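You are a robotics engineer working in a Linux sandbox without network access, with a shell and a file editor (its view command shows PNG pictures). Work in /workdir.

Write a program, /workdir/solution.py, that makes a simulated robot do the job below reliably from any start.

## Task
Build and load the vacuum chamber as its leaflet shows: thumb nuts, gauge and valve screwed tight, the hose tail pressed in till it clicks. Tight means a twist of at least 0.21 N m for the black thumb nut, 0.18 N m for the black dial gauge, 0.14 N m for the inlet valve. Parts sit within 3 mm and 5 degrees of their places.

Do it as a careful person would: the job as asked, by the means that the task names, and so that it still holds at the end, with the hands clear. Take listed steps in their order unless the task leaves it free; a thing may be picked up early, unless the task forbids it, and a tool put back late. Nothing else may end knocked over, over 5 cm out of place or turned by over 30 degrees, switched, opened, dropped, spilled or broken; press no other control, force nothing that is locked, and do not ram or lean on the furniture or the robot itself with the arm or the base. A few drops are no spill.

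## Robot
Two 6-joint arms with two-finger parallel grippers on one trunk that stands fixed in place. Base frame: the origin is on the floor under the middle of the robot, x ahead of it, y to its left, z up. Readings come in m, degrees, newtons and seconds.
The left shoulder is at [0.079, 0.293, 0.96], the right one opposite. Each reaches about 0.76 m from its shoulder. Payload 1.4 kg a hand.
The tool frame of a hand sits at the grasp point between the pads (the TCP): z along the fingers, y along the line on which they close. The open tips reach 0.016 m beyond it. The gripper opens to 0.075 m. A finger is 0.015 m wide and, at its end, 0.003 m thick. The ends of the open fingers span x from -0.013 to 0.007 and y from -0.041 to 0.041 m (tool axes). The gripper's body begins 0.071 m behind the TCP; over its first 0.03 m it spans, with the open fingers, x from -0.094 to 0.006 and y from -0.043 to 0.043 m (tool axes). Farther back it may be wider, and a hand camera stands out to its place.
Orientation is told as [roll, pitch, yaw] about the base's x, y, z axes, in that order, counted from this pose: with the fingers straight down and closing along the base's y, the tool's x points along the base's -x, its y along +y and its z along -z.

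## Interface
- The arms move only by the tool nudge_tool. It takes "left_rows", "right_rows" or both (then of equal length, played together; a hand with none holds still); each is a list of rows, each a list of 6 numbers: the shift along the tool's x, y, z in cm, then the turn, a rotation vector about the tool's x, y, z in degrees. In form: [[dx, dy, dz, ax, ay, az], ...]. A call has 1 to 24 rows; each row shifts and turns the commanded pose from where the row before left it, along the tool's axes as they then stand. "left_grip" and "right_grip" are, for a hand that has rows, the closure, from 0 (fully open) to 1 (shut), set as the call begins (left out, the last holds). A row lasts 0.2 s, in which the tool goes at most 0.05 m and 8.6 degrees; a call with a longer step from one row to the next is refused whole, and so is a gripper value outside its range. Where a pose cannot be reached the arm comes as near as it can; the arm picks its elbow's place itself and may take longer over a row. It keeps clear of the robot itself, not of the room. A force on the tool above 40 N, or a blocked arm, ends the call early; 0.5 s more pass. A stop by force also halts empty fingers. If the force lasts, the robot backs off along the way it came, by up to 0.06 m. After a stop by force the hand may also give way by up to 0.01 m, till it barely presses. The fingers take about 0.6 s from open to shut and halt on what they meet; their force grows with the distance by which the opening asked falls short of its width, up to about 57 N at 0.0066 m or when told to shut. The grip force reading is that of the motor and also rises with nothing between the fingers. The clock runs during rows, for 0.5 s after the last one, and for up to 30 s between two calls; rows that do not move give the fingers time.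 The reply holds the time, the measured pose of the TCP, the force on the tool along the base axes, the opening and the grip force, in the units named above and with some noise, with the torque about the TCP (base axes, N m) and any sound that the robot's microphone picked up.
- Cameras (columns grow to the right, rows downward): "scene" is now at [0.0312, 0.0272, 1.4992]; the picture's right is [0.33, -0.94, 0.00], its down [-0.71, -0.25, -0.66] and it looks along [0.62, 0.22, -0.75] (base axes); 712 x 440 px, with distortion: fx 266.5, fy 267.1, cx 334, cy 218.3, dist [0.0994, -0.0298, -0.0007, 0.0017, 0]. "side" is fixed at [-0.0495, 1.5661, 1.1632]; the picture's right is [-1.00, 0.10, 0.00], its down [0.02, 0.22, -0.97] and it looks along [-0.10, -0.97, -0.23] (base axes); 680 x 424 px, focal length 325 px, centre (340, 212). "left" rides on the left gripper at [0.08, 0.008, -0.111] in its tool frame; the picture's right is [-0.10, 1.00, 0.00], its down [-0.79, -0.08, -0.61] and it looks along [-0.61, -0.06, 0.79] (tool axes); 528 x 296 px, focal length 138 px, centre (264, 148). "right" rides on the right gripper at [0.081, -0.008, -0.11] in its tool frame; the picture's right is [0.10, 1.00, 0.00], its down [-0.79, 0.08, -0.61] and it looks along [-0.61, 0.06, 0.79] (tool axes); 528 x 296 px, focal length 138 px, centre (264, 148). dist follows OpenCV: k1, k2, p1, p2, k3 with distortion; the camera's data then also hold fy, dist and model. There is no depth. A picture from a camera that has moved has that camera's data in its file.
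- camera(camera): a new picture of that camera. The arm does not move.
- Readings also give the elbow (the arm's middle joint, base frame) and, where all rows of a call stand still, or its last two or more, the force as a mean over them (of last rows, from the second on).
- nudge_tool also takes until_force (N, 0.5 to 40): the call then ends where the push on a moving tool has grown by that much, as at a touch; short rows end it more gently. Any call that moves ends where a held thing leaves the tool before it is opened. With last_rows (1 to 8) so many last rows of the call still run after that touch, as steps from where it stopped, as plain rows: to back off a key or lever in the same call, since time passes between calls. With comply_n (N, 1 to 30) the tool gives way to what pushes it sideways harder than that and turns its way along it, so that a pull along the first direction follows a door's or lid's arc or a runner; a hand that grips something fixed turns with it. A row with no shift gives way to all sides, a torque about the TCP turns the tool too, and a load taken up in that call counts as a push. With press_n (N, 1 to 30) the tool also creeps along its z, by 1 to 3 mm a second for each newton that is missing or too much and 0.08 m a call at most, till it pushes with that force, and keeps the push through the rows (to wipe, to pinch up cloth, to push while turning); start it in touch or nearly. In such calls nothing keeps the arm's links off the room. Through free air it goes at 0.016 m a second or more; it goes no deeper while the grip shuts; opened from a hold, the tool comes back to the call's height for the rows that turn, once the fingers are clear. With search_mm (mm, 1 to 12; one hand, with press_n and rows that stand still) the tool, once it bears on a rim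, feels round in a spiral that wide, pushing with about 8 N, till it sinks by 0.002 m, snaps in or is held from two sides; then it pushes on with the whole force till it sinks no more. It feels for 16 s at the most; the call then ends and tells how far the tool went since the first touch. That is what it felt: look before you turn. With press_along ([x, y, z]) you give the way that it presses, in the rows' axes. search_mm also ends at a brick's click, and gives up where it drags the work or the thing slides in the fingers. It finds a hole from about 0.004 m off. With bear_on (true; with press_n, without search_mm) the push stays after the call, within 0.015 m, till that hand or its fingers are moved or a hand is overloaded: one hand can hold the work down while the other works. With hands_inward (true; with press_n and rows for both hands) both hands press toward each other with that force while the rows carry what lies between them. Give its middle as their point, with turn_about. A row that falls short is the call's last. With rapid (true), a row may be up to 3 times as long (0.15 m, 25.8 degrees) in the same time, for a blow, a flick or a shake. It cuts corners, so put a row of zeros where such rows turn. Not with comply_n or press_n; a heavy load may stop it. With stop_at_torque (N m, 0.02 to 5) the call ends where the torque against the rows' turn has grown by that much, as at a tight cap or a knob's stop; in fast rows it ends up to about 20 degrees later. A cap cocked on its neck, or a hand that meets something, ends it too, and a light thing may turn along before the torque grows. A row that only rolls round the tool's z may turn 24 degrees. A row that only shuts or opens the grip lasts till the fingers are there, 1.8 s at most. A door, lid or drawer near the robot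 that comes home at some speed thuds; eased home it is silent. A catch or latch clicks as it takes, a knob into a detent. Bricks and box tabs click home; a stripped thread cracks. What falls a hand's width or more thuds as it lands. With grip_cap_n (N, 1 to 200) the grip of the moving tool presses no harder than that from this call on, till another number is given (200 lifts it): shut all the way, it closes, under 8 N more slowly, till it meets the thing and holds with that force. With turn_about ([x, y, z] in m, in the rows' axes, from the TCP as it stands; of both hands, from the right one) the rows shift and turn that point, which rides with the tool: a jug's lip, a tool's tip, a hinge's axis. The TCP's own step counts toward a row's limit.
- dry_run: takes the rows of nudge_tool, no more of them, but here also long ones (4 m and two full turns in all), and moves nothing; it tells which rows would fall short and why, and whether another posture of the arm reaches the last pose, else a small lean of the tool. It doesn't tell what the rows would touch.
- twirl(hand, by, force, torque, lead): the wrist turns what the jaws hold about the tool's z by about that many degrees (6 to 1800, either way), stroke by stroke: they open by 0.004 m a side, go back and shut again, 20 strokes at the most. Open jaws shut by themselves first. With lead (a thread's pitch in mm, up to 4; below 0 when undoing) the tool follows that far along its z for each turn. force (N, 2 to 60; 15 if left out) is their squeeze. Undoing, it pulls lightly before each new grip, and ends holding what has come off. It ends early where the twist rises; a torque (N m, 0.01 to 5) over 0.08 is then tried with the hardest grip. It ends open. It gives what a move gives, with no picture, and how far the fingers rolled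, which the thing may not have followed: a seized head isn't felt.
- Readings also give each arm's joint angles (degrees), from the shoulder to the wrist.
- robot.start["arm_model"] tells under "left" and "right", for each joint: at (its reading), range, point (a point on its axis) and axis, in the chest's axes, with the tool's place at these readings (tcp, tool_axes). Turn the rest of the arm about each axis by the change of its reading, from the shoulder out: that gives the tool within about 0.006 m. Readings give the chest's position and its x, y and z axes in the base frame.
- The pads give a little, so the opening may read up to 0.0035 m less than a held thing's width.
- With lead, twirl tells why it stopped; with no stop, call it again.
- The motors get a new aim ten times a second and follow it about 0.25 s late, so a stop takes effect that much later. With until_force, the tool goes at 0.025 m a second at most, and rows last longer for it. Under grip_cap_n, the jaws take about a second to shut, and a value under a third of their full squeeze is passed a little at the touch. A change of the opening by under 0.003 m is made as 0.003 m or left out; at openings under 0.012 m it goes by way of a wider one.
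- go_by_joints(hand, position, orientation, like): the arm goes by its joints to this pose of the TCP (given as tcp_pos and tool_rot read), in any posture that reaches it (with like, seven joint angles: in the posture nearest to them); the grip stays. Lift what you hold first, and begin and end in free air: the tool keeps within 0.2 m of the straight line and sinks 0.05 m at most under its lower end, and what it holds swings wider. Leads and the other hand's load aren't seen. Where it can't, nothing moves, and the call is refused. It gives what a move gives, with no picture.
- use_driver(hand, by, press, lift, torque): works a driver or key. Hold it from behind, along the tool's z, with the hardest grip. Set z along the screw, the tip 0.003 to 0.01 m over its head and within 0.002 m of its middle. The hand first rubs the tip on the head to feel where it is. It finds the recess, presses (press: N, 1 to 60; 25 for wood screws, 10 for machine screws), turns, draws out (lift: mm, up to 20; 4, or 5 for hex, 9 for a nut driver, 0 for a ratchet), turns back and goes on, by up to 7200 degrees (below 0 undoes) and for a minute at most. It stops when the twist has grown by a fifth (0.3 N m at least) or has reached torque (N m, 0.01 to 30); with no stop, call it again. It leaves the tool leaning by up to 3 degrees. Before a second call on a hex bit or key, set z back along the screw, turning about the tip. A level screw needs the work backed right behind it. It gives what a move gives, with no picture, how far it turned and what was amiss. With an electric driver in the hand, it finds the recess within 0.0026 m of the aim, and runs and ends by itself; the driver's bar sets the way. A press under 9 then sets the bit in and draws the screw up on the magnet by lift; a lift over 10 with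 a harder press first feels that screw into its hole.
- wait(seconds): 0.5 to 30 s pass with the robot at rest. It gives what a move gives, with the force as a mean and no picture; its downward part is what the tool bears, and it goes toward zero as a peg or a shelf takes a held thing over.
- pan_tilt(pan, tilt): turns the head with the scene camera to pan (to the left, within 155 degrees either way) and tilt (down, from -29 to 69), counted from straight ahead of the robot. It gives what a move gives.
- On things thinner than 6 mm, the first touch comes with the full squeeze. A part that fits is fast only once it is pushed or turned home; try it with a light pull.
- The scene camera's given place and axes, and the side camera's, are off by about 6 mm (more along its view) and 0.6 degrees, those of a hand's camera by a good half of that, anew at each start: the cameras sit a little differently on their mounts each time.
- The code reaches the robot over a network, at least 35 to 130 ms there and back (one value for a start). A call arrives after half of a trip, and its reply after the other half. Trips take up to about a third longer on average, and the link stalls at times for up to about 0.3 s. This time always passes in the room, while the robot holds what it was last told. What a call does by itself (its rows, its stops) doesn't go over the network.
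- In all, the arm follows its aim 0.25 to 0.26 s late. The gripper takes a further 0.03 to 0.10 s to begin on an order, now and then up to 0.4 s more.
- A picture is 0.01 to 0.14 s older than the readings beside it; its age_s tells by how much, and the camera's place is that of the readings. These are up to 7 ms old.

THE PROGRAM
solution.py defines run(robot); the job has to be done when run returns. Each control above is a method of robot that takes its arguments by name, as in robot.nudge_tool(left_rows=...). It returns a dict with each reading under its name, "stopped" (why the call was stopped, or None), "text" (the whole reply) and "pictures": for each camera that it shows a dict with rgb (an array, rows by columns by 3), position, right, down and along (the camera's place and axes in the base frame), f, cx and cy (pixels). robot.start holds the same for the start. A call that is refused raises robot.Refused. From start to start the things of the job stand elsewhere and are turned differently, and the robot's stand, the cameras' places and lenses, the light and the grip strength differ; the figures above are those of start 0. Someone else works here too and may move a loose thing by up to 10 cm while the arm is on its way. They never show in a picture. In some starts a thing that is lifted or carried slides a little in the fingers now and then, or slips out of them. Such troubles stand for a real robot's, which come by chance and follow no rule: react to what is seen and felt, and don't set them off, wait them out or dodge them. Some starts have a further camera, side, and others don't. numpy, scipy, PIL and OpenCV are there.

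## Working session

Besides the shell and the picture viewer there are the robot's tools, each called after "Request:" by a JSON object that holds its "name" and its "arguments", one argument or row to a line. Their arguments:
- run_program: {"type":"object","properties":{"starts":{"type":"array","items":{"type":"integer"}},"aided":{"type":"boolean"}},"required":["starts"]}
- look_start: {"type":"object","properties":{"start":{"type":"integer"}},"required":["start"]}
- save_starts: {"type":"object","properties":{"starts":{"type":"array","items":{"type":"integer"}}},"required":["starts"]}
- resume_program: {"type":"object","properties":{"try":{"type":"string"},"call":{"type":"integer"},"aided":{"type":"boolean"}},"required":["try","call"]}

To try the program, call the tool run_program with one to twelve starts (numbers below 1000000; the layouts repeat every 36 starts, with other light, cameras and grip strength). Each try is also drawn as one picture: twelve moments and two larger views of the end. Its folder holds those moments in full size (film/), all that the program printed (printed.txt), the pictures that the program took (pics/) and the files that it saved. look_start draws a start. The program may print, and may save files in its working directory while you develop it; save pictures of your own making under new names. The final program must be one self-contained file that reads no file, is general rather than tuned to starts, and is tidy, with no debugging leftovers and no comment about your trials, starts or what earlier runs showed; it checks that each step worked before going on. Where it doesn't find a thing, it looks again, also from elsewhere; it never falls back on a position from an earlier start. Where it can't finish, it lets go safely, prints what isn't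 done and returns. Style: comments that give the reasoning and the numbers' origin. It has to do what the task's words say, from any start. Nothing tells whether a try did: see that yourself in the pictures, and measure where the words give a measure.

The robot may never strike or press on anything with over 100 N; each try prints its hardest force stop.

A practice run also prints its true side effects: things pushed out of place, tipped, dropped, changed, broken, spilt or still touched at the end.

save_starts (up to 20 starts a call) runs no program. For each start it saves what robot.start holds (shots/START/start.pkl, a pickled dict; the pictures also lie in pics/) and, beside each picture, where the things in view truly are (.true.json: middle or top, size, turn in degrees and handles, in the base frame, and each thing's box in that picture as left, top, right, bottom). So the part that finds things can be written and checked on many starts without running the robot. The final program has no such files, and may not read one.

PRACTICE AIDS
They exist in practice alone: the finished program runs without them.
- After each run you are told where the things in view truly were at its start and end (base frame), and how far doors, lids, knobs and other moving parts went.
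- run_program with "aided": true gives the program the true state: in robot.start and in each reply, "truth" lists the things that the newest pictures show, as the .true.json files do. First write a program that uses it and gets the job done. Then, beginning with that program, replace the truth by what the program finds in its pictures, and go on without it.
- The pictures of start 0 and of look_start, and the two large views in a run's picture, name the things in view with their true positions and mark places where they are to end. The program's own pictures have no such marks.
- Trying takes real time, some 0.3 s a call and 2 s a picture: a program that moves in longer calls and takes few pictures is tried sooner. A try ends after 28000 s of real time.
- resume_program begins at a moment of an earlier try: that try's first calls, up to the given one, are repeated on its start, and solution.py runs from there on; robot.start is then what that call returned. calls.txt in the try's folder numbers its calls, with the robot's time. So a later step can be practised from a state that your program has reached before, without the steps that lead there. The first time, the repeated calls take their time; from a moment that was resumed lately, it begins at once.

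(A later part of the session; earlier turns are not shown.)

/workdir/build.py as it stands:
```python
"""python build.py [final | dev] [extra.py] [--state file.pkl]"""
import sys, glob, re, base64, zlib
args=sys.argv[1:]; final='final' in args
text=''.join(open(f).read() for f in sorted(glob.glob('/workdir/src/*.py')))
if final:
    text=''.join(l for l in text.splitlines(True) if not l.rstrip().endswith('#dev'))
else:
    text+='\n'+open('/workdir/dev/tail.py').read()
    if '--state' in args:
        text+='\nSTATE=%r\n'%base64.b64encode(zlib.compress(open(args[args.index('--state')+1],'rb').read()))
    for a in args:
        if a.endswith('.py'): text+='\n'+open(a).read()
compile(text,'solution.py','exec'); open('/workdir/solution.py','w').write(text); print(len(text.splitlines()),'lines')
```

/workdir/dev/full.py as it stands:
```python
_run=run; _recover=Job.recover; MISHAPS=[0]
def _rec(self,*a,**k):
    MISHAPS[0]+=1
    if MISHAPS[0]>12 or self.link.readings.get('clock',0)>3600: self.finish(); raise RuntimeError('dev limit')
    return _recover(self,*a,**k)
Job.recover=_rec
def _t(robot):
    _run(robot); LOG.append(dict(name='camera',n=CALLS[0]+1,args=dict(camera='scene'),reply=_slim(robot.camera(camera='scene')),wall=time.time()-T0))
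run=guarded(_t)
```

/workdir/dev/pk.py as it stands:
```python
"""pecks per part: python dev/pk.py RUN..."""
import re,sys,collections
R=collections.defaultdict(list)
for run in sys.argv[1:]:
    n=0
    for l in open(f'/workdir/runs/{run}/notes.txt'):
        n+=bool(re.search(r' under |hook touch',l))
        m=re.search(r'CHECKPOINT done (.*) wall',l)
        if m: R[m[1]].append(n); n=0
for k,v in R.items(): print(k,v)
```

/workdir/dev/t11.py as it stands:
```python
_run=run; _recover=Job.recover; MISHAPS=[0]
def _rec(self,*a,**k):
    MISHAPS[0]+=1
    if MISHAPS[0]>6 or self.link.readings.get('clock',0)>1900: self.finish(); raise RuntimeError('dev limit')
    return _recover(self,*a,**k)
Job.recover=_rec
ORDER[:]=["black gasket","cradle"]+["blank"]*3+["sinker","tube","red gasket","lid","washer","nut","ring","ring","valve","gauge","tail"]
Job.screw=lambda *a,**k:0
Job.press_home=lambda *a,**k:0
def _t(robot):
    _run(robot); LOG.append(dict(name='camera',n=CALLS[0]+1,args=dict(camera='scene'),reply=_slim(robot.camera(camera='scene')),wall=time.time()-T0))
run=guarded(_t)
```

```bash
cd /workdir && cat src/ib_seeking.py src/l_arranging.py
```

```text
# ---------------------------------------------------------------------------
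# Finding a part again after it has fallen or has been moved. What differs from the first
# pictures, and has its colours, tells where to look; two close pictures tell how it lies.
# ---------------------------------------------------------------------------

HUES = {**{kind: paint[0][0] for kind, (_, paint) in PAINT.items()},
        **dict.fromkeys(("washer", "sinker", "lid"), "haze grey white"),
        "blank": "brass red", "ring": "blue grey", "nut": "black brass",
        "base": "blue grey white", "tube": "haze grey wood",
        "valve": "brass red grey", "gauge": "black white grey brass", "tail": "brass red"}


def hue_share(view, kind, pixels):
    view.shares = view.shares or colour_shares(view)
    return sample(sum(view.shares[name] for name in HUES[kind].split()), pixels) * view.usable(pixels)


def changes(view, before, places):
    """How surely the places look different in two pictures; a pixel's shift between them doesn't count."""
    now, then = sample(view.colour, view.project(places)), before.project(places)
    low, high = (sample(spread(before.colour, np.ones((3, 3))), then) for spread in (cv2.erode, cv2.dilate))
    differs = norm(np.maximum(np.maximum(low - now, now - high), 0) * [1, 2, 2])
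    return np.where(before.usable(then), np.minimum(differs / 10, 1), 0.5)


def cheapest(places, costs, apart):
    """Costs and places, the cheapest first, no two nearer than `apart`."""
    costs = costs.copy()
    while costs.min() < np.inf:
        place = places[costs.argmin()]
        yield costs.min(), place
        costs[norm(places - place) < apart] = np.inf


def reach_to(arm, points):
    return norm(points[..., :2] - arm.chain.root[:2])


class Seeking(Cell):
    def nearer_arm(self, thing):
        return min(self.arms, key=lambda arm: reach_to(arm, thing.T[:3, 3]))

    def on_floor(self, places, known):
        """The places brought to what a part would lie on there: the table, or a wide, flat thing."""
        places = places * [1, 1, 0] + TABLE * EZ
        for thing in known:
            if thing.kind in ("tray", "base", "lid", "battens"):
                plate = thing.body[0]
                over = plate.sideways(apply(inverse(thing.T), places)[..., :2]) < 0
                places[..., 2] = np.maximum(places[..., 2], over * (thing.T[2, 3] + plate.high))
        return places

    def lookouts(self):
        """Ever new pictures of the table: from the head, then from the hands."""
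        yield self.look_over()
        behind = self.one("base").T[:3, 3] + 0.12 * EX  # what the chamber hides from the head
        for arm in self.arms:
            if self.watch(arm, behind + around(30, 0) * MM, pose(at=behind + EX), steep=True):
                yield self.look(arm)
        for turn_number in range(1, len(HEAD_TURNS)):
            yield self.look_over(turn_number)
        for arm, place in itertools.product(self.arms, SURVEY[::2]):
            with contextlib.suppress(Failed):
                self.go(arm, self.posture(arm, place), 0.035)
                yield self.look(arm)

    def sightings(self, view, thing, lost_at):
        """The likeliest places of a lost part in a picture."""
        known, (low, high) = self.standing([thing]), WORKSPACE
        xs, ys = (np.arange(a, b, 3 * MM) for a, b in zip((self.front, low[1]), (high[0], self.left_end)))
        floor = self.on_floor(grid(xs, ys, 0).reshape(len(ys), len(xs), 3), known)
        places = floor + max(thing.size.min() / 2, 2 * MM) * EZ
        before = min(self.first_views, key=lambda first: norm(first.T[:3, 3] - view.T[:3, 3]))
        odds = changes(view, before, places) * hue_share(view, thing.kind, view.project(places))
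        odds[odds > 0.1] *= unhidden(places[odds > 0.1], view.T[:3, 3], [(t.solids, t.T) for t in known] + view.hands)
        # A blot of the part's own size counts; a wider one is something else.
        width = thing.size.max() / 2.5 / (3 * MM)
        odds = (cv2.GaussianBlur(odds, (0, 0), width) - cv2.GaussianBlur(odds, (0, 0), 3 * width)).ravel()
        floor = floor.reshape(-1, 3)
        costs = np.where(odds > 0.03, -odds / (1 + (norm(floor - lost_at) / 0.2) ** 2), np.inf)
        found = list(itertools.islice(cheapest(floor, costs, 0.6 * thing.size.max() + 12 * MM), 3))
        note("  sightings", [(round(cost, 2), np.round(place * 1000)) for cost, place in found])  #dev
        return [place for cost, place in found if cost < 0.4 * found[0][0]]

    def lying_fit(self, views, thing, place, last):
        """How a part lies near a place, if not as it did `last`: (how well that matches, its pose)."""
        others, starts = self.hiding(thing), [last, thing.taken_from[0]]
        for rest in thing.rests() + [turn(tilt * DEG * EY) for tilt in (25, 50, 72) if thing.kind == "blank"]:
            slid = []
            for T in thing.laid_out(rest, place, 15 * DEG):
                outline = Outline(views[0], thing.solids, T, others)
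                if len(outline.at) > 5:
                    shift, merit = outline.best_slide(T, 10 * MM + thing.size.max() / 3)
                    slid.append((merit, shifted(T, shift)))
            starts += [T for _, T in sorted(slid, key=lambda start: -start[0])[:4]]
        if thing.kind == "tray":  # its outline is the same either way round
            starts = [T for T in starts if T[:3, 0] @ last[:3, 0] > 0]

        def rated(T, propped):
            """Each edge found speaks for a pose and each missing one against; a propped pose needs more."""
            spread = level_spread(T, (6, 6, 6, 10, 10, 10) if propped else (5, 5, 1.5, 1, 1, 8))
            fit = Fit(views, thing.solids, T, spread, others, (7, 5, 3, 2, 1.5, 1.5)[not propped:])
            outlines = [o for o in (Outline(view, thing.solids, fit.T, others) for view in views) if len(o.at)]
            if fit.seen < 0.3 or not outlines:
                return -np.inf, 0.0, T
            hue = np.hstack([hue_share(o.view, thing.kind, o.at + 1.5 * o.normals) for o in outlines]).mean()
            match = fit.match / np.sqrt(thing.plainness) * min(hue / 0.4, 1)
            return (match - 0.3 - 0.1 * propped) * sum(o.weights.sum() for o in outlines), match, fit.T

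        fits = [rated(T, propped) for T in starts for propped in (False, True)]
        for attempt in range(21):
            T = sorted(fits, key=lambda fit: -fit[0])[attempt % 3][2] @ pose(at=thing.middle)
            fits.append(rated(T @ nudged(self.random.normal(0, np.repeat([4 * MM, 14 * DEG], 3))) @ pose(at=-thing.middle), True))
        self.all_fits = fits  #dev
        return max(fits, key=lambda fit: fit[0])[1:]

    def inspect(self, thing, place, last):
        """The same, from two close pictures taken across each other."""
        points, views = place + around(thing.size.max() / 2 + 10 * MM, 10 * MM), []
        nearer = min(self.arms, key=lambda arm: reach_to(arm, place))
        if norm((apply(last, thing.middle) - place)[:2]) > MM or apply(last, thing.corners)[:, 2].min() > place[2] + 15 * MM:
            thing.T = thing.laid_out(np.eye(3), place)[0]
        try:
            for arm in (nearer, nearer, self.other(nearer), self.other(nearer)):
                if len(views) < 2:
                    self.park(self.other(arm))
                    if self.watch(arm, points, views[0].T if views else pose(at=place + EX), steep=True, sought=thing):
                        views.append(self.look(arm))
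            return self.lying_fit(views, thing, place, last) if views else (0.0, last)
        finally:
            thing.T = last

    def best_find(self, thing):
        """The same for the best of the places where a part may have got to."""
        last, lost_at = thing.T, self.on_floor(apply(thing.T, thing.middle), self.standing([thing]))
        best, tried, known, (width, _, height) = (0.0, last), [], self.things, thing.size / MM
        # Meanwhile the hands keep clear of its seat, and of all round where a tall thing may stand.
        self.things = known + [Thing("unknown", last, thing.body)] * (thing.fitted or thing.on_tray)
        self.things += [Thing("unknown", flat(*lost_at), [Round(width / 2 + 100, (0, height))])] * int(height > 100)
        sightings = (place for view in self.lookouts() for place in self.sightings(view, thing, lost_at))
        try:
            for place in itertools.chain([lost_at], sightings):
                if all(norm(place - other) > 10 * MM for other in tried):
                    best = max(best, self.inspect(thing, place, last), key=lambda found: found[0])
                    tried.append(place)
                    note("  inspected", thing.kind, place * 1000, best[0], fmt(best[1]))  #dev
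                    if best[0] > 0.75 - 0.03 * len(tried) or len(tried) > 9:
                        break
        finally:
            self.things = known
        return best[0], thing.right_way_up(best[1])

    def locate(self, thing):
        """Search for a part. One that was built in counts as there unless it is plainly seen elsewhere."""
        last, (match, T) = thing.T, self.best_find(thing)
        shift = apply(T, thing.middle) - apply(last, thing.middle)
        tipped = tilt_of(inverse(T) @ last) > np.clip(6 * MM / thing.size.max(), 7 * DEG, 20 * DEG)
        as_before = abs(shift[2]) < 3.5 * MM and not tipped and not toppled(last)
        seated = thing.on_tray or thing.fitted
        if match < (0.6 if seated else 0.45) or (seated and as_before and norm(shift) < 3.5 * MM):
            return
        thing.on_tray = thing.fitted = False
        if as_before:
            self.set_pose(thing, T)
        else:
            thing.T = T


# ---------------------------------------------------------------------------
# Arranging the table. The arms can circle a screw only within about 0.52 m of their
# shoulders, so the base is drawn near first, and parts in its way are set aside.
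# ---------------------------------------------------------------------------

BASE_RADIUS = 88 * MM
DRAG_ROOM = 5 * MM  # between the open fingers and the base's spigot
BOTHER = {"nut": 1.0, "cradle": 1.0, "sinker": 1.0, "tube": 3.0}  # of setting a part aside; the rest stay put


def segment_distance(points, start, ends):
    """The least level distance of any of the points from each way from `start` to one of `ends`."""
    ways, points = (ends - start)[:, None, :2], (points - start)[:, :2]
    share = np.clip(np.sum(points * ways, -1) / (np.sum(ways * ways, -1) + 1e-12), 0, 1)
    return norm(points - share[..., None] * ways).min(1)


class Arranging(Handling):
    def free_spots(self, thing, arms, reserved):
        """Places on the table for a part, roomy and handy for these arms, best first."""
        size = norm(thing.size) / 2 + 15 * MM if toppled(thing.T) else norm(thing.corners[:, :2]).max()
        nearest = max(self.front + size + 0.01, 0.29)  # any nearer, the hand meets the trunk
        spots = grid(np.arange(nearest, 0.68, 0.01), np.arange(-0.3, self.left_end - size, 0.01), TABLE)
        room = np.min([t.shadow_distance(spots) - 0.2 * t.bounds[1][2]
                       for t in self.standing([thing]) + reserved], 0) - size
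        cost = (0.02 / np.clip(room, 1e-6, 0.05)) ** 2 + norm(spots - thing.T[:3, 3]) / 0.25
        cost += np.max([(np.abs(reach_to(arm, spots) - 0.38) / 0.17) ** 3 for arm in arms], 0)
        return (spot for _, spot in cheapest(spots, np.where(room > 6 * MM, cost, np.inf), 0.04))

    def put_down(self, arm, T):
        way = upright_ways(arm, T @ inverse(arm.in_hand), LIFT)
        self.make_room(arm, way)
        self.go(arm, way[-1], 0.02)
        arm.move(arm.hover(arm.in_hand, T, 8 * MM))
        arm.swing_to(arm.in_hand[:3, 3], T[2, 3] + 3 * MM)
        arm.dip(arm.in_hand[:3, 3], T[2, 3] - 4 * MM)
        self.let_go(arm, shifted(T, (arm.part - T)[:3, 3] * [1, 1, 0]), LIFT + 10 * MM, SIDE_ROOM)

    def lay_by(self, arm):
        """Put the held part down wherever this grip allows."""
        thing, fall = arm.held, 0 if arm.grasp.rough else max(MM - arm.grasp.tip, 0)  # the fingertips may reach under it
        for spot, rest in itertools.product(itertools.islice(self.free_spots(thing, [arm], []), 8), thing.rests()):
            end = thing.laid_out(rest, spot + fall * EZ, every=True), LIFT, SIDE_ROOM, self.standing()
            plan = best_plan([arm], thing, [end], [arm.grasp])
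            if plan.arm:
                self.put_down(arm, plan.poses[0])
                thing.T = lifted(thing.T, -fall)
                return
        raise Failed(f"no free place for the {thing.kind}")

    def set_aside(self, thing, reserved=(), onward=()):
        """Move a loose part to a free place, from where it is easy to take on to the `onward` end.

        A toppled part is righted on the way; failing that, it is laid so that it can be righted next.
        """
        here, moves, rests = self.on_table(thing), [], thing.rests()
        arm = best_plan(self.arms, thing, [here]).arm
        if not arm:
            raise Failed(f"neither hand can take the {thing.kind}")
        arms = [arm] + [best_plan(self.arms, thing, [end]).arm or arm for end in onward]
        own = int(np.argmax([max(rest[2] @ T[2, :3] for T in thing.alike(thing.T)) for rest in rests]))
        rests = rests[own if thing.kind in STEMMED else 0:own + 1]
        for spot in itertools.islice(self.free_spots(thing, arms, list(reserved)), 8):
            for rank, rest in enumerate(rests):
                better = [T for other in rests[:rank] for T in thing.laid_out(other, spot, every=True)]
                ends = [(better, LIFT, SIDE_ROOM, self.standing([thing]))] if better else onward
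                for T in thing.laid_out(rest, spot):
                    there = self.on_table(thing, T)
                    plan = best_plan([arm], thing, [here, there])
                    if plan.arm:
                        moves.append((plan.cost + best_plan(self.arms, thing, [there, *ends]).cost + 10 * rank, plan))
            cost, plan = min(moves, key=lambda move: move[0], default=(np.inf, None))
            if cost < np.inf:
                note("ASIDE", thing.kind, arm.side, plan.cost, cost, plan.grip.lean / DEG, fmt(thing.T), fmt(plan.poses[1]))  #dev
                self.take(plan, thing)
                self.put_down(arm, plan.poses[1])
                return self.locate(thing) if plan.grip.rough else None  # it may have settled otherwise
        raise Failed(f"no free place for the {thing.kind}")

    def in_the_way(self, thing, sites):
        """Whether the base would come too near a thing on its way to each site."""
        start = self.one("base").T[:3, 3]
        gap = segment_distance(apply(thing.T, thing.corners), start, np.vstack([start, sites])) - BASE_RADIUS
        return gap[1:] < min(12 * MM, gap[0] - 1 * MM)

    def sites(self):
        """Places for the base with their costs, the cheapest first."""
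        base = self.one("base")
        start = base.T[:3, 3]
        sites = np.vstack([start, grid(np.arange(self.front + 0.095, 0.6, 0.01), np.arange(-0.02, 0.22, 0.01), TABLE)])
        rods = sites[:, None] - start + apply(base.T, np.insert(RODS, 2, 0, axis=1) * MM)
        left, right = (reach_to(arm, rods) for arm in self.arms)
        # One arm has to circle each rod; the right one has to reach the middle with the tray's parts.
        cost = (np.maximum(np.minimum(left, right).max(1) - 0.47, 0) / 0.035) ** 2
        cost += (np.maximum(right.mean(1) - 0.53, 0) / 0.045) ** 2
        drag = 1 + norm(sites - start) / 0.15
        for thing in self.standing([base]):
            drag[self.in_the_way(thing, sites)] += BOTHER.get(thing.kind, np.inf)
        return cheapest(sites, cost + np.r_[0, drag[1:]], 0.025)

    def base_way(self, site):
        base = self.one("base")
        return [Thing("base", shifted(base.T, share * (site - base.T[:3, 3]))) for share in np.linspace(0, 1, 6)]

    def movable(self):
        """The parts that may be set aside; the nuts last, since they find room anywhere."""
        return sorted((t for t in self.things if t.kind in BOTHER), key=lambda t: (t.kind == "nut", t.T[0, 3]))

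    def homeless(self, site):
        """How many parts in the base's way would find no free place."""
        trial, count = copy.copy(self), 0
        trial.things = [copy.copy(thing) for thing in self.things]
        for thing in trial.movable():
            if trial.in_the_way(thing, site):
                spot = next(trial.free_spots(thing, [self.nearer_arm(thing)], self.base_way(site)), None)
                thing.T, count = (thing.T, count + 1) if spot is None else (flat(*spot), count)
        return count

    def clear_way(self, site):
        """Set aside what lies in the base's way, and what would be hard to take once the chamber stands at the site."""
        base, reserved = self.one("base"), self.base_way(site)
        chamber = Thing("chamber", flat(*site), [Round(86, (0, ROD_TOP))])
        for thing in self.movable():
            now, then = (best_plan(self.arms, thing, [(*self.on_table(thing)[:3], around_it)]).cost
                         for around_it in (self.standing(), self.standing([base]) + [reserved[-1], chamber]))
            if self.in_the_way(thing, site) or (then > now + 3 and list(self.free_spots(thing, self.arms, reserved))):
                self.persist(thing, lambda: self.set_aside(thing, reserved))

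    def drag_plan(self, site):
        base = self.one("base")
        way, grips, stages = site - base.T[:3, 3], grips_for("base"), self.base_way(site)
        things = [t for t in self.standing([base]) if not self.in_the_way(t, site)]
        for grip in grips:  # a pull that misses the middle twists the grip
            miss = norm(np.cross(unit(way), base.T[:3, :3] @ grip.T[:3, 3] * [1, 1, 0]))
            grip.cost = (grip.cost + miss / 0.025) * len(stages) / 2
        return best_plan(self.arms, base, [([t.T], APPROACH["base"], DRAG_ROOM, things + [t]) for t in stages], grips)

    def drag_base(self, site):
        """Slide the base by the wall of its spigot; it is too heavy to lift, and moves at about 15 N."""
        base, plan = self.one("base"), self.drag_plan(site)
        if not plan.arm:
            raise Failed("no way to draw the base near")
        note("DRAG", plan.arm.side, plan.cost, plan.grip.lean / DEG, (site - base.T[:3, 3]) * 1000, base.T[:3, :3] @ plan.grip.T[:3, 3] * 1000)  #dev
        self.reach_for(plan, base, DRAG_ROOM)
        self.close_on(plan.arm, base, plan.grip)
        try:
            self.pull(plan.arm, base, site - base.T[:3, 3])
        finally:
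            plan.arm.rest(3)
            plan.arm.grip(plan.grip.width + 2 * DRAG_ROOM)
            plan.arm.rise(APPROACH["base"])
        self.find_again(base, plan.arm, 15 * MM)

    def pull(self, arm, thing, way):
        """Go `way` in short stretches; the force is raised while the hand lags, and eased while it leads."""
        start, in_hand = arm.tool, inverse(arm.tool) @ thing.T
        middle, count = apply(in_hand, 20 * MM * EZ), int(norm(way) / 0.015) + 1
        last, push = np.zeros(6), np.r_[13 * unit(way), 0, 0, 0]
        for k in range(count):
            here, there = (shifted(start, way * share / count) for share in (k, k + 1))
            arm.follow(arm.timed(arm.line(there, here), 0.004), push=[last, push], at=middle)
            self.set_pose(thing, arm.tool @ in_hand)
            lag, twist = apply(there, middle) - apply(arm.tool, middle), turn_vector(there @ inverse(arm.tool))[2]
            note("    pull", push, lag * 1000, twist / DEG, arm.opening * 1000)  #dev
            last, push = push, push + np.r_[250 * lag[:2], 0, 0, 0, 5 * twist]
            if norm(push[:2]) > 28 or arm.opening < 1 * MM:
                raise Failed(f"the {thing.kind} does not follow the hand")

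    def measure_base(self):
        """Fit the base anew from both hands: all that follows is measured against it."""
        base, views = self.one("base"), []
        for arm in self.arms:
            out = unit((base.T[:3, 3] - arm.chain.root) * [1, 1, 0])
            axes = hand_axes(np.arctan2(out[1], out[0]), 35 * DEG)
            q = arm.chain.solve(pose(axes, base.T[:3, 3] - 0.07 * out + 0.21 * EZ))
            if arm.room(q) > 2 * DEG:
                self.make_room(arm, q[None])
                self.go(arm, q)
                views.append(self.look(arm))
        fit = self.fit(views, base, (6, 6, 1, 0.3, 0.3, 3), reaches=(5, 4, 3, 2, 1.5, 1.5))
        note("BASE", fmt(base.T), fmt(fit.T), fit.match)  #dev
        if fit.match < 0.35:
            raise Missing(base)
        self.set_pose(base, fit.T)
```

```bash
cd /workdir && cat dev/mock.py | head -80; grep -n "odds" src/c_vision.py
```

```text
"""kinematic smoke test: python dev/mock.py START [dev/tX.py]"""
exec(open('/workdir/dev/lib.py').read())
import time
S=int(sys.argv[1]); st=pickle.load(open(f'/workdir/shots/{S}/start.pkl','rb')); N=[0,0]
class Robot:
    class Refused(Exception): pass
    start=st
    def __init__(s):
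        s.r=dict(st); s.q={h:np.array(st[h+'_joint angles'])[JOINTS]*DEG for h in('left','right')}; s.cmd={h:Chain(h).tool(s.q[h]) for h in s.q}; s.turns=0
    def out(s,**k): N[0]+=1; return {**s.r,'stopped':None,'text':'','pictures':st['pictures'],**k}
    def nudge_tool(s,**a):
        text=''
        for h in s.q:
            if h+'_rows' not in a: continue
            ch=Chain(h); assert 1<=len(a[h+'_rows'])<=24; N[1]+=len(a[h+'_rows'])*.2+.7
            for r in np.array(a[h+'_rows']):
                assert np.isfinite(r).all() and norm(r[:3])<=5*(3 if a.get('rapid') else 1) and norm(r[3:])<=8.6*(3 if a.get('rapid') else 1)
                s.cmd[h]=s.cmd[h]@nudged(np.r_[r[:3]/100,r[3:]*DEG]); aim=ch.solve(s.cmd[h]); s.q[h]=np.clip(s.q[h],aim-TRAIL,aim+TRAIL)
            T=ch.tool(s.q[h]); j=np.zeros(7); j[JOINTS]=s.q[h]/DEG; g=a[h+'_grip']
            s.r.update({h+'_joint angles':list(j),h+'_tcp_pos':list(T[:3,3]),h+'_tool_rot':list(Rotation.from_matrix(T[:3,:3]@FINGERS_DOWN).as_euler('xyz',degrees=True)),h+'_opening':WIDTH[0] if g>.99 else (1-g)*.075})
            s.turns+=1; s.r[h+'_moment']=[0,0,.4 if s.turns%7>4 else .05]
        return s.out(heard='snap' if s.turns%9==0 else None)
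    def camera(s,camera): return s.out()
    def pan_tilt(s,**k): return s.out()
    def wait(s,**k): return s.out()
    def go_by_joints(s,hand,**k): s.cmd[hand]=Chain(hand).tool(s.q[hand]); return s.out()
WIDTH=[0]
class Fit:
    def __init__(s,views,solids,T,*a,**k): s.T,s.match,s.seen=T,.9,.9
_co=Handling.close_on
def close_on(s,arm,t,g): WIDTH[0]=g.width; _co(s,arm,t,g)
Handling.close_on=close_on
_bc=Screwing.best_crank
def best_crank(s,t,*a): k=_bc(s,t,*a); WIDTH[0]=k.grip.width; return k
Screwing.best_crank=best_crank
_lo=Handling.lower
Handling.lower=lambda s,*a:(_lo(s,*a),True)[1]
Outline.best_slide=lambda s,T,r:(np.zeros(3),1)
def survey(s):
    c=load_state('fake',S); s.things,s.front,s.left_end=c.things,c.front,c.left_end
    for a in s.arms: s.park(a)
Cell.survey=survey; Seeking.locate=lambda s,t: None
def save_log(): pass
_note=note
def note(*a):
    if '-v' in sys.argv or (str(a[0])+' .').split()[0] in('GAVE','FAILED','Traceback','wall','DRAG','ASIDE','no'): _note(N[0],*a)
for a in sys.argv[2:]:
    if a.endswith('.py'): exec(open(a).read())
run(Robot()); print('calls',N[0],'sim s',round(N[1]))
193:    `odds` weighs the edges found against the way from the prior, to choose between fits.
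206:                self.match = self.seen = self.odds = 0.0
220:            self.odds = weights @ (clarity * np.exp(-(miss / 0.6) ** 2)) - 0.5 * (step - home) @ prior @ (step - home)
```

```bash
cd /workdir && sed -i 's/s.T,s.match,s.seen=T,.9,.9/s.T,s.match,s.seen,s.odds=T,.9,.9,1/' dev/mock.py && (time python dev/mock.py 6 dev/t11.py) 2>&1 | tail -12; python dev/mock.py 3 dev/full.py 2>&1 | tail -8
```

```text
4 DRAG left 12.82 47.00 [-135.    3.    0.] [34.54 29.64 29.8 ]
The chamber is built and loaded.
633 wall 45.99 cpu 52.14
calls 633 sim s 1011

real	0m46.403s
user	0m49.680s
sys	0m2.551s
4 ASIDE nut left 0.51 0.89 18.00 [449.  56. 740.] yaw 28.0 tilt 0.0 [386.8 260.  740. ] yaw 80.0 tilt 0.0
25 ASIDE nut right 0.46 0.78 18.00 [450.6 -31.2 740. ] yaw 0.0 tilt 0.0 [ 386.8 -170.   740. ] yaw 110.0 tilt 0.0
46 DRAG right 74.14 47.00 [-165.  -49.    0.] [ 28.25 -35.68  29.8 ]
772 FAILED the fingers have slipped off the nut
The chamber is built and loaded.
1082 wall 47.68 cpu 53.23
calls 1082 sim s 2066
```

```bash
cd /workdir && rm -rf backups/038 && cp -r src backups/038 && python build.py dev/t11.py && wc -l solution.py
```

```text
3105 lines
3105 solution.py
```

Request:
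{"name": "run_program", "arguments": {
  "starts": [2,4,9,11,12,14,16],
  "aided": true
}}

```text
start 2: the program ran to its end; ended at 1447 s after 855 calls; force stops 0; side effects: none; picture: runs/038_start2/film.png
truly, at the start (base frame, m): chamber base middle [0.621, 0.117, 0.82], turned -177.0 degrees; flat black gasket middle [0.523, 0.481, 0.754], turned -107.0 degrees; red rim gasket middle [0.696, 0.448, 0.745], turned 88.0 degrees; clear chamber tube middle [0.682, 0.307, 0.795], turned -98.0 degrees; white blank cradle middle [0.524, 0.277, 0.75], turned 105.0 degrees; steel sinker weight middle [0.456, 0.155, 0.752], turned 69.0 degrees; chamber lid middle [0.678, -0.107, 0.76], turned -86.0 degrees; maple pen blank middle [0.53, -0.198, 0.785], turned -83.0 degrees; maple pen blank middle [0.536, -0.243, 0.785], turned -83.0 degrees; maple pen blank middle [0.541, -0.288, 0.785], turned -83.0 degrees; wide steel washer middle [0.447, -0.057, 0.767], turned -83.0 degrees; wide steel washer middle [0.454, -0.113, 0.767], turned -83.0 degrees; wide steel washer middle [0.46, -0.168, 0.767], turned -83.0 degrees; blue sealing ring middle [0.467, -0.224, 0.767], turned -83.0 degrees; blue sealing ring middle [0.474, -0.28, 0.767], turned -83.0 degrees; black thumb nut middle [0.535, 0.371, 0.747], turned 170.0 degrees
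truly, at the end (base frame, m): chamber base middle [0.463, 0.094, 0.82], turned -180.0 degrees; flat black gasket middle [0.463, 0.094, 0.755], turned -173.0 degrees; red rim gasket middle [0.462, 0.094, 0.866], turned 57.0 degrees; clear chamber tube middle [0.462, 0.094, 0.812], turned -132.0 degrees; white blank cradle middle [0.462, 0.093, 0.763], turned -179.0 degrees; steel sinker weight middle [0.463, 0.094, 0.842], turned 1.0 degrees; chamber lid middle [0.463, 0.08, 0.879], turned -180.0 degrees; maple pen blank middle [0.487, 0.094, 0.797], turned -90.0 degrees; maple pen blank middle [0.462, 0.093, 0.797], turned -89.0 degrees; maple pen blank middle [0.438, 0.092, 0.797], turned -89.0 degrees; wide steel washer middle [0.453, -0.113, 0.767], turned -83.0 degrees; wide steel washer middle [0.46, -0.169, 0.767], turned -83.0 degrees; blue sealing ring middle [0.495, 0.093, 0.886], turned -31.0 degrees; blue sealing ring middle [0.431, 0.093, 0.886], turned -37.0 degrees; black thumb nut middle [0.535, 0.371, 0.747], turned 170.0 degrees; black thumb nut middle [0.417, 0.249, 0.747], turned -68.0 degrees
The chamber is built and loaded.

start 4: the program ran to its end; ended at 739 s after 333 calls; force stops 0; side effects: none; picture: runs/038_start4/film.png
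truly, at the start (base frame, m): chamber base middle [0.479, 0.066, 0.82], turned -90.0 degrees; flat black gasket middle [0.373, 0.428, 0.754], turned -88.0 degrees; red rim gasket middle [0.621, 0.46, 0.745], turned 112.0 degrees; clear chamber tube middle [0.576, 0.284, 0.795], turned 72.0 degrees; white blank cradle middle [0.417, 0.221, 0.75], turned 128.0 degrees; steel sinker weight middle [0.332, 0.151, 0.752], turned 0.0 degrees; chamber lid middle [0.569, -0.176, 0.76], turned -88.0 degrees; maple pen blank middle [0.436, -0.24, 0.785], turned -91.0 degrees; maple pen blank middle [0.435, -0.285, 0.785], turned -91.0 degrees; maple pen blank middle [0.434, -0.33, 0.785], turned -91.0 degrees; wide steel washer middle [0.373, -0.088, 0.767], turned -91.0 degrees; wide steel washer middle [0.372, -0.144, 0.767], turned -91.0 degrees; wide steel washer middle [0.37, -0.2, 0.767], turned -91.0 degrees; blue sealing ring middle [0.369, -0.256, 0.767], turned -91.0 degrees; blue sealing ring middle [0.368, -0.312, 0.767], turned -91.0 degrees; black thumb nut middle [0.401, 0.299, 0.747], turned 62.0 degrees
truly, at the end (base frame, m): chamber base middle [0.407, 0.079, 0.82], turned -90.0 degrees; flat black gasket middle [0.407, 0.079, 0.755], turned -142.0 degrees; red rim gasket middle [0.621, 0.46, 0.745], turned 112.0 degrees; clear chamber tube middle [0.576, 0.284, 0.795], turned 72.0 degrees; white blank cradle middle [0.406, 0.078, 0.763], turned 91.0 degrees; steel sinker weight middle [0.312, 0.292, 0.752], turned 131.0 degrees; chamber lid middle [0.569, -0.176, 0.76], turned -88.0 degrees; maple pen blank middle [0.406, 0.102, 0.797], turned 1.0 degrees; maple pen blank middle [0.406, 0.078, 0.797], turned 2.0 degrees; maple pen blank middle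 [0.406, 0.054, 0.797], turned 2.0 degrees; wide steel washer middle [0.373, -0.088, 0.767], turned -91.0 degrees; wide steel washer middle [0.371, -0.144, 0.767], turned -91.0 degrees; wide steel washer middle [0.37, -0.2, 0.767], turned -91.0 degrees; blue sealing ring middle [0.369, -0.256, 0.767], turned -91.0 degrees; blue sealing ring middle [0.368, -0.312, 0.767], turned -91.0 degrees; black thumb nut middle [0.366, 0.261, 0.747], turned 64.0 degrees
kind=kind: self.add(kind)) for kind in ORDER]
                                  ~~~~~~~~^^^^^^
  File "solution.py", line 3010, in add
    self.persist(thing, lambda: self.build_in(thing, tighten=kind != "nut"))
    ~~~~~~~~~~~~^^^^^^^^^^^^^^^^^^^^^^^^^^^^^^^^^^^^^^^^^^^^^^^^^^^^^^^^^^^^
  File "solution.py", line 2895, in persist
    self.recover(thing, mishap, attempt)
    ~~~~~~~~~~~~^^^^^^^^^^^^^^^^^^^^^^^^
  File "solution.py", line 3097, in _rec
    if MISHAPS[0]>6 or self.link.readings.get('clock',0)>1900: self.finish(); raise RuntimeError('dev limit')
                                                                              ^^^^^^^^^^^^^^^^^^^^^^^^^^^^^^^
RuntimeError: dev limit

start 9: the program ran to its end; ended at 1384 s after 727 calls; force stops 0; side effects: none; picture: runs/038_start9/film.png
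truly, at the start (base frame, m): chamber base middle [0.493, 0.124, 0.82], turned -94.0 degrees; flat black gasket middle [0.389, 0.496, 0.754], turned -85.0 degrees; red rim gasket middle [0.583, 0.507, 0.745], turned 89.0 degrees; clear chamber tube middle [0.552, 0.371, 0.795], turned -94.0 degrees; white blank cradle middle [0.329, 0.352, 0.75], turned -17.0 degrees; steel sinker weight middle [0.319, 0.254, 0.752], turned -106.0 degrees; chamber lid middle [0.56, -0.084, 0.76], turned -72.0 degrees; maple pen blank middle [0.387, -0.224, 0.785], turned -84.0 degrees; maple pen blank middle [0.391, -0.269, 0.785], turned -84.0 degrees; maple pen blank middle [0.396, -0.314, 0.785], turned -84.0 degrees; wide steel washer middle [0.305, -0.082, 0.767], turned -84.0 degrees; wide steel washer middle [0.311, -0.137, 0.767], turned -84.0 degrees; wide steel washer middle [0.317, -0.193, 0.767], turned -84.0 degrees; blue sealing ring middle [0.323, -0.249, 0.767], turned -84.0 degrees; blue sealing ring middle [0.328, -0.304, 0.767], turned -84.0 degrees; black thumb nut middle [0.386, 0.279, 0.747], turned -132.0 degrees
truly, at the end (base frame, m): chamber base middle [0.377, 0.067, 0.82], turned -91.0 degrees; flat black gasket middle [0.377, 0.066, 0.755], turned -149.0 degrees; red rim gasket middle [0.376, 0.068, 0.866], turned 28.0 degrees; clear chamber tube middle [0.376, 0.067, 0.812], turned -144.0 degrees; white blank cradle middle [0.377, 0.067, 0.763], turned -90.0 degrees; steel sinker weight middle [0.376, 0.067, 0.842], turned -90.0 degrees; chamber lid middle [0.389, 0.066, 0.879], turned -91.0 degrees; maple pen blank middle [0.377, 0.092, 0.797], turned 0.0 degrees; maple pen blank middle [0.377, 0.068, 0.797], turned 0.0 degrees; maple pen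 blank middle [0.376, 0.043, 0.797], turned 0.0 degrees; wide steel washer middle [0.328, 0.011, 0.878], turned -72.0 degrees; wide steel washer middle [0.31, -0.136, 0.767], turned -84.0 degrees; wide steel washer middle [0.316, -0.192, 0.767], turned -84.0 degrees; blue sealing ring middle [0.377, 0.098, 0.886], turned -48.0 degrees; blue sealing ring middle [0.376, 0.034, 0.886], turned -73.0 degrees; black thumb nut middle [0.386, 0.279, 0.747], turned -132.0 degrees
The chamber is built and loaded.

start 11: the program ran to its end; ended at 1407 s after 798 calls; force stops 0; side effects: none; picture: runs/038_start11/film.png
truly, at the start (base frame, m): chamber base middle [0.562, 0.033, 0.82], turned 93.0 degrees; flat black gasket middle [0.418, 0.404, 0.754], turned -125.0 degrees; red rim gasket middle [0.628, 0.395, 0.745], turned -54.0 degrees; clear chamber tube middle [0.557, 0.221, 0.795], turned -92.0 degrees; white blank cradle middle [0.375, 0.206, 0.75], turned -42.0 degrees; steel sinker weight middle [0.397, -0.029, 0.752], turned -5.0 degrees; chamber lid middle [0.558, -0.199, 0.76], turned -87.0 degrees; maple pen blank middle [0.389, -0.296, 0.785], turned -99.0 degrees; maple pen blank middle [0.381, -0.341, 0.785], turned -99.0 degrees; maple pen blank middle [0.374, -0.385, 0.785], turned -99.0 degrees; wide steel washer middle [0.347, -0.138, 0.767], turned -99.0 degrees; wide steel washer middle [0.338, -0.193, 0.767], turned -99.0 degrees; wide steel washer middle [0.329, -0.248, 0.767], turned -99.0 degrees; blue sealing ring middle [0.321, -0.304, 0.767], turned -99.0 degrees; blue sealing ring middle [0.312, -0.359, 0.767], turned -99.0 degrees; black thumb nut middle [0.337, 0.049, 0.747], turned 124.0 degrees
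truly, at the end (base frame, m): chamber base middle [0.449, -0.015, 0.82], turned 93.0 degrees; flat black gasket middle [0.449, -0.016, 0.755], turned -152.0 degrees; red rim gasket middle [0.449, -0.015, 0.866], turned -92.0 degrees; clear chamber tube middle [0.449, -0.015, 0.812], turned -117.0 degrees; white blank cradle middle [0.449, -0.016, 0.763], turned -87.0 degrees; steel sinker weight middle [0.45, -0.017, 0.842], turned 92.0 degrees; chamber lid middle [0.436, -0.015, 0.879], turned 93.0 degrees; maple pen blank middle [0.447, 0.009, 0.797], turned -86.0 degrees; maple pen blank middle [0.448, -0.016, 0.797], turned 3.0 degrees; maple pen blank middle [0.45, -0.04, 0.797], turned 3.0 degrees; wide steel washer middle [0.494, 0.044, 0.878], turned -66.0 degrees; wide steel washer middle [0.338, -0.193, 0.767], turned -99.0 degrees; wide steel washer middle [0.329, -0.248, 0.767], turned -99.0 degrees; black thumb nut middle [0.337, 0.049, 0.747], turned 124.0 degrees; black thumb nut middle [0.407, 0.092, 0.747], turned 124.0 degrees; black thumb nut middle [0.494, 0.044, 0.894], turned -5.0 degrees
The chamber is built and loaded.

start 12: the program ran to its end; ended at 1815 s after 1001 calls; force stops 0; side effects: none; picture: runs/038_start12/film.png
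truly, at the start (base frame, m): chamber base middle [0.53, 0.134, 0.82], turned -88.0 degrees; flat black gasket middle [0.475, 0.49, 0.754], turned -83.0 degrees; red rim gasket middle [0.69, 0.491, 0.745], turned 0.0 degrees; clear chamber tube middle [0.63, 0.336, 0.795], turned 171.0 degrees; white blank cradle middle [0.402, 0.363, 0.75], turned 91.0 degrees; steel sinker weight middle [0.471, 0.316, 0.752], turned -110.0 degrees; chamber lid middle [0.68, -0.143, 0.76], turned -88.0 degrees; maple pen blank middle [0.525, -0.194, 0.785], turned -86.0 degrees; maple pen blank middle [0.529, -0.238, 0.785], turned -86.0 degrees; maple pen blank middle [0.532, -0.283, 0.785], turned -86.0 degrees; wide steel washer middle [0.448, -0.049, 0.767], turned -86.0 degrees; wide steel washer middle [0.452, -0.105, 0.767], turned -86.0 degrees; wide steel washer middle [0.457, -0.161, 0.767], turned -86.0 degrees; blue sealing ring middle [0.461, -0.217, 0.767], turned -86.0 degrees; blue sealing ring middle [0.465, -0.272, 0.767], turned -86.0 degrees; black thumb nut middle [0.695, 0.153, 0.747], turned 164.0 degrees
truly, at the end (base frame, m): chamber base middle [0.476, 0.102, 0.82], turned -87.0 degrees; flat black gasket middle [0.477, 0.102, 0.755], turned -143.0 degrees; red rim gasket middle [0.475, 0.103, 0.866], turned -56.0 degrees; clear chamber tube middle [0.475, 0.102, 0.812], turned 126.0 degrees; white blank cradle middle [0.477, 0.102, 0.763], turned -86.0 degrees; steel sinker weight middle [0.475, 0.103, 0.842], turned 93.0 degrees; chamber lid middle [0.489, 0.102, 0.879], turned -86.0 degrees; maple pen blank middle [0.474, 0.125, 0.797], turned 4.0 degrees; maple pen blank middle [0.477, 0.102, 0.797], turned -85.0 degrees; maple pen blank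 middle [0.478, 0.077, 0.797], turned 4.0 degrees; wide steel washer middle [0.433, 0.042, 0.878], turned -75.0 degrees; wide steel washer middle [0.451, -0.105, 0.767], turned -86.0 degrees; wide steel washer middle [0.455, -0.161, 0.767], turned -86.0 degrees; blue sealing ring middle [0.475, 0.134, 0.886], turned -60.0 degrees; blue sealing ring middle [0.478, 0.069, 0.886], turned -58.0 degrees; black thumb nut middle [0.695, 0.153, 0.747], turned 164.0 degrees
The chamber is built and loaded.

start 14: the program ran to its end; ended at 2034 s after 1185 calls; force stops 0; side effects: none; picture: runs/038_start14/film.png
truly, at the start (base frame, m): chamber base middle [0.482, 0.129, 0.82], turned -179.0 degrees; flat black gasket middle [0.35, 0.462, 0.754], turned -95.0 degrees; red rim gasket middle [0.656, 0.472, 0.745], turned 103.0 degrees; clear chamber tube middle [0.567, 0.324, 0.795], turned -174.0 degrees; white blank cradle middle [0.337, 0.307, 0.75], turned -47.0 degrees; steel sinker weight middle [0.32, 0.099, 0.752], turned 167.0 degrees; chamber lid middle [0.59, -0.152, 0.76], turned -90.0 degrees; maple pen blank middle [0.441, -0.179, 0.785], turned -90.0 degrees; maple pen blank middle [0.441, -0.224, 0.785], turned -90.0 degrees; maple pen blank middle [0.441, -0.269, 0.785], turned -90.0 degrees; wide steel washer middle [0.374, -0.03, 0.767], turned -90.0 degrees; wide steel washer middle [0.374, -0.086, 0.767], turned -90.0 degrees; wide steel washer middle [0.375, -0.142, 0.767], turned -90.0 degrees; blue sealing ring middle [0.375, -0.198, 0.767], turned -90.0 degrees; blue sealing ring middle [0.375, -0.254, 0.767], turned -90.0 degrees; black thumb nut middle [0.3, 0.0, 0.747], turned -129.0 degrees
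truly, at the end (base frame, m): chamber base middle [0.431, 0.11, 0.82], turned -178.0 degrees; flat black gasket middle [0.431, 0.109, 0.755], turned -148.0 degrees; red rim gasket middle [0.43, 0.111, 0.866], turned 57.0 degrees; clear chamber tube middle [0.431, 0.111, 0.812], turned 149.0 degrees; white blank cradle middle [0.431, 0.109, 0.763], turned 2.0 degrees; steel sinker weight middle [0.432, 0.111, 0.842], turned -178.0 degrees; chamber lid middle [0.431, 0.097, 0.879], turned -178.0 degrees; maple pen blank middle [0.455, 0.11, 0.797], turned 2.0 degrees; maple pen blank middle [0.431, 0.11, 0.797], turned -88.0 degrees; maple pen blank middle [0.406, 0.109, 0.797], turned -88.0 degrees; wide steel washer middle [0.377, -0.087, 0.767], turned -89.0 degrees; wide steel washer middle [0.378, -0.143, 0.767], turned -89.0 degrees; blue sealing ring middle [0.463, 0.109, 0.888], turned -30.0 degrees; blue sealing ring middle [0.381, -0.255, 0.767], turned -88.0 degrees; black thumb nut middle [0.3, 0.0, 0.747], turned -129.0 degrees; black thumb nut middle [0.373, 0.156, 0.894], turned -31.0 degrees
kind=kind: self.add(kind)) for kind in ORDER]
                                  ~~~~~~~~^^^^^^
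  File "solution.py", line 3010, in add
    self.persist(thing, lambda: self.build_in(thing, tighten=kind != "nut"))
    ~~~~~~~~~~~~^^^^^^^^^^^^^^^^^^^^^^^^^^^^^^^^^^^^^^^^^^^^^^^^^^^^^^^^^^^^
  File "solution.py", line 2895, in persist
    self.recover(thing, mishap, attempt)
    ~~~~~~~~~~~~^^^^^^^^^^^^^^^^^^^^^^^^
  File "solution.py", line 3097, in _rec
    if MISHAPS[0]>6 or self.link.readings.get('clock',0)>1900: self.finish(); raise RuntimeError('dev limit')
                                                                              ^^^^^^^^^^^^^^^^^^^^^^^^^^^^^^^
RuntimeError: dev limit

start 16: the program ran to its end; ended at 938 s after 420 calls; force stops 0; side effects: none; picture: runs/038_start16/film.png
truly, at the start (base frame, m): chamber base middle [0.48, 0.07, 0.82], turned -90.0 degrees; flat black gasket middle [0.356, 0.419, 0.754], turned -88.0 degrees; red rim gasket middle [0.621, 0.426, 0.745], turned 175.0 degrees; clear chamber tube middle [0.573, 0.255, 0.795], turned 89.0 degrees; white blank cradle middle [0.43, 0.218, 0.75], turned -65.0 degrees; steel sinker weight middle [0.319, 0.239, 0.752], turned 61.0 degrees; chamber lid middle [0.566, -0.175, 0.76], turned -90.0 degrees; maple pen blank middle [0.404, -0.287, 0.785], turned -93.0 degrees; maple pen blank middle [0.401, -0.332, 0.785], turned -93.0 degrees; maple pen blank middle [0.399, -0.377, 0.785], turned -93.0 degrees; wide steel washer middle [0.345, -0.134, 0.767], turned -93.0 degrees; wide steel washer middle [0.342, -0.19, 0.767], turned -93.0 degrees; wide steel washer middle [0.339, -0.246, 0.767], turned -93.0 degrees; blue sealing ring middle [0.337, -0.302, 0.767], turned -93.0 degrees; blue sealing ring middle [0.334, -0.358, 0.767], turned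 -93.0 degrees; black thumb nut middle [0.503, -0.063, 0.747], turned 6.0 degrees
truly, at the end (base frame, m): chamber base middle [0.41, 0.065, 0.82], turned -87.0 degrees; flat black gasket middle [0.41, 0.065, 0.755], turned -122.0 degrees; red rim gasket middle [0.621, 0.426, 0.745], turned 175.0 degrees; clear chamber tube middle [0.573, 0.255, 0.795], turned 89.0 degrees; white blank cradle middle [0.409, 0.064, 0.763], turned -86.0 degrees; steel sinker weight middle [0.319, 0.239, 0.752], turned 61.0 degrees; chamber lid middle [0.566, -0.175, 0.76], turned -90.0 degrees; maple pen blank middle [0.407, 0.088, 0.797], turned 4.0 degrees; maple pen blank middle [0.401, -0.332, 0.785], turned -93.0 degrees; maple pen blank middle [0.399, -0.377, 0.785], turned -93.0 degrees; wide steel washer middle [0.345, -0.134, 0.767], turned -93.0 degrees; wide steel washer middle [0.342, -0.19, 0.767], turned -93.0 degrees; wide steel washer middle [0.339, -0.246, 0.767], turned -93.0 degrees; blue sealing ring middle [0.337, -0.302, 0.767], turned -93.0 degrees; blue sealing ring middle [0.334, -0.358, 0.767], turned -93.0 degrees; black thumb nut middle [0.503, -0.063, 0.747], turned 6.0 degrees
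kind=kind: self.add(kind)) for kind in ORDER]
                                  ~~~~~~~~^^^^^^
  File "solution.py", line 3010, in add
    self.persist(thing, lambda: self.build_in(thing, tighten=kind != "nut"))
    ~~~~~~~~~~~~^^^^^^^^^^^^^^^^^^^^^^^^^^^^^^^^^^^^^^^^^^^^^^^^^^^^^^^^^^^^
  File "solution.py", line 2895, in persist
    self.recover(thing, mishap, attempt)
    ~~~~~~~~~~~~^^^^^^^^^^^^^^^^^^^^^^^^
  File "solution.py", line 3097, in _rec
    if MISHAPS[0]>6 or self.link.readings.get('clock',0)>1900: self.finish(); raise RuntimeError('dev limit')
                                                                              ^^^^^^^^^^^^^^^^^^^^^^^^^^^^^^^
RuntimeError: dev limit
```

```bash
cd /workdir; for s in 2 4 9 11 12 14 16; do echo == $s; grep -E "FAILED|SLID|no way|ASIDE" runs/038_start$s/notes.txt | cut -c1-170; done; cat dev/n.sh; python dev/pk.py 038_start{2,4,9,11,12,14,16} | cut -c1-200
```

```text
== 2
  36 ASIDE sinker left 0.84 1.15 18.00 [454.7 153.7 740.3] yaw 68.7 tilt 0.0 [411.5 370.  740. ] yaw 0.0 tilt 0.0
  58 ASIDE nut left 0.39 0.63 18.00 [468.1  69.8 740.1] yaw 0.0 tilt 0.0 [454.8 290.  740. ] yaw 90.0 tilt 0.0
 528 ASIDE lid right 1.75 4.14 36.00 [ 662.8 -109.5  751.5] yaw -85.7 tilt 0.0 [647.2 -73.7 752. ] yaw -120.0 tilt 0.0
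== 4
  36 ASIDE sinker left 1.20 1.98 18.00 [332.6 153.8 740.3] yaw -179.8 tilt 0.0 [315.5 290.  740. ] yaw 90.0 tilt 0.0
 198   no way left 0.02
 268 FAILED the left arm was stopped: stopped in row 6 (left hand): the held thing left the tool; the commanded pose is now the measured one
 279   no way left 0.02
 279   no way left 0.01
 279 FAILED no clear way for the left arm
 286   no way left 0.02
 286   no way left 0.01
 286 FAILED no clear way for the left arm
 294   no way left 0.02
 294   no way left 0.01
 294 FAILED no clear way for the left arm
 302   no way left 0.02
 302   no way left 0.01
 302 FAILED no clear way for the left arm
 310 FAILED neither hand can take the sinker
 329 FAILED no free place for the sinker
== 9
  36 ASIDE nut right 0.60 0.88 18.00 [323.1 170.6 740. ] yaw -0.0 tilt 0.0 [ 470. -210.  740.] yaw 70.0 tilt 0.0
  59 ASIDE nut right 0.35 0.56 18.00 [335.8  39.4 740.3] yaw -0.0 tilt 0.0 [ 450. -140.  740.] yaw 110.0 tilt 0.0
 129 FAILED the base is not where it was
 243   no way left 0.02
 478     SLID
== 11
  36 ASIDE sinker left 0.90 1.13 12.00 [396.8 -28.1 740. ] yaw 175.4 tilt 0.0 [315.5 140.  740. ] yaw 60.0 tilt 0.0
  78 FAILED the fingers do not get round the base
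 570   no way right 0.02
== 12
 107   no way left 0.02
 210 ASIDE blank right 0.43 1.67 18.00 [ 530.4 -239.9  744.9] yaw -85.7 tilt 0.0 [ 388.1 -110.   740. ] yaw 120.0 tilt 0.0
 459 FAILED the fingers do not get round the sinker
 512 FAILED the tube is not where it was
== 14
  36 ASIDE sinker left 0.72 0.92 12.00 [321.   98.  740.3] yaw 167.4 tilt 0.0 [505.5 470.  740. ] yaw 30.0 tilt 0.0
  60 ASIDE nut right 0.64 0.86 18.00 [323.3 165.6 740.2] yaw -0.0 tilt 0.0 [290. -70. 740.] yaw 140.0 tilt 0.0
 164 FAILED the black gasket has not stayed in its place
 188   no way left 0.02
 188   no way left 0.02
 188   no way left 0.01
 188 FAILED no clear way for the left arm
 274 FAILED the tray is not where it was
 299     SLID
 307     SLID
 799 FAILED the lid does not go into its seat
 973 FAILED the lid does not go into its seat
1182 FAILED the ring has not stayed in its place
== 16
  36 ASIDE nut right 0.43 0.72 18.00 [305.  126.9 740.2] yaw -0.0 tilt 0.0 [ 490. -300.  740.] yaw 60.0 tilt 0.0
 148     SLID
 185 FAILED the cradle does not come to rest over its seat
 212 FAILED the cradle does not come to rest over its seat
 227 FAILED the cradle is not where it was
 346 FAILED the blank has not stayed in its place
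 382 FAILED neither hand can take the blank
 396 FAILED neither hand can take the blank
 415 FAILED neither hand can take the blank
awk -v a=$2 -v b=$3 '$1>=a && $1<=b' runs/$1/notes.txt | grep -vE "${4:-kept|sank|CHECKP}" | sed -E 's/ +/ /g; s/\[ /[/g; s/ \]/]/g' | cut -c1-140
black gasket [0, 0, 0, 0, 0, 0, 0, 0]
cradle [9, 1, 1, 2, 1, 1, 2]
blank [1, 5, 1, 1, 1, 1, 1, 1, 1, 1, 1, 1, 2, 1, 8, 1, 1, 1, 4]
sinker [1, 1, 2, 1, 1]
tube [1, 1, 1, 5, 1]
red gasket [1, 1, 1, 1, 2]
lid [2, 1, 5, 7, 22]
washer [1, 1, 1, 1, 1]
nut [1, 1, 1, 1, 1]
ring [0, 0, 0, 0, 0, 0, 0, 0, 0]
valve [1, 2, 1, 1]
gauge [1, 1, 1, 1]
tail [1, 1, 2, 2]
```

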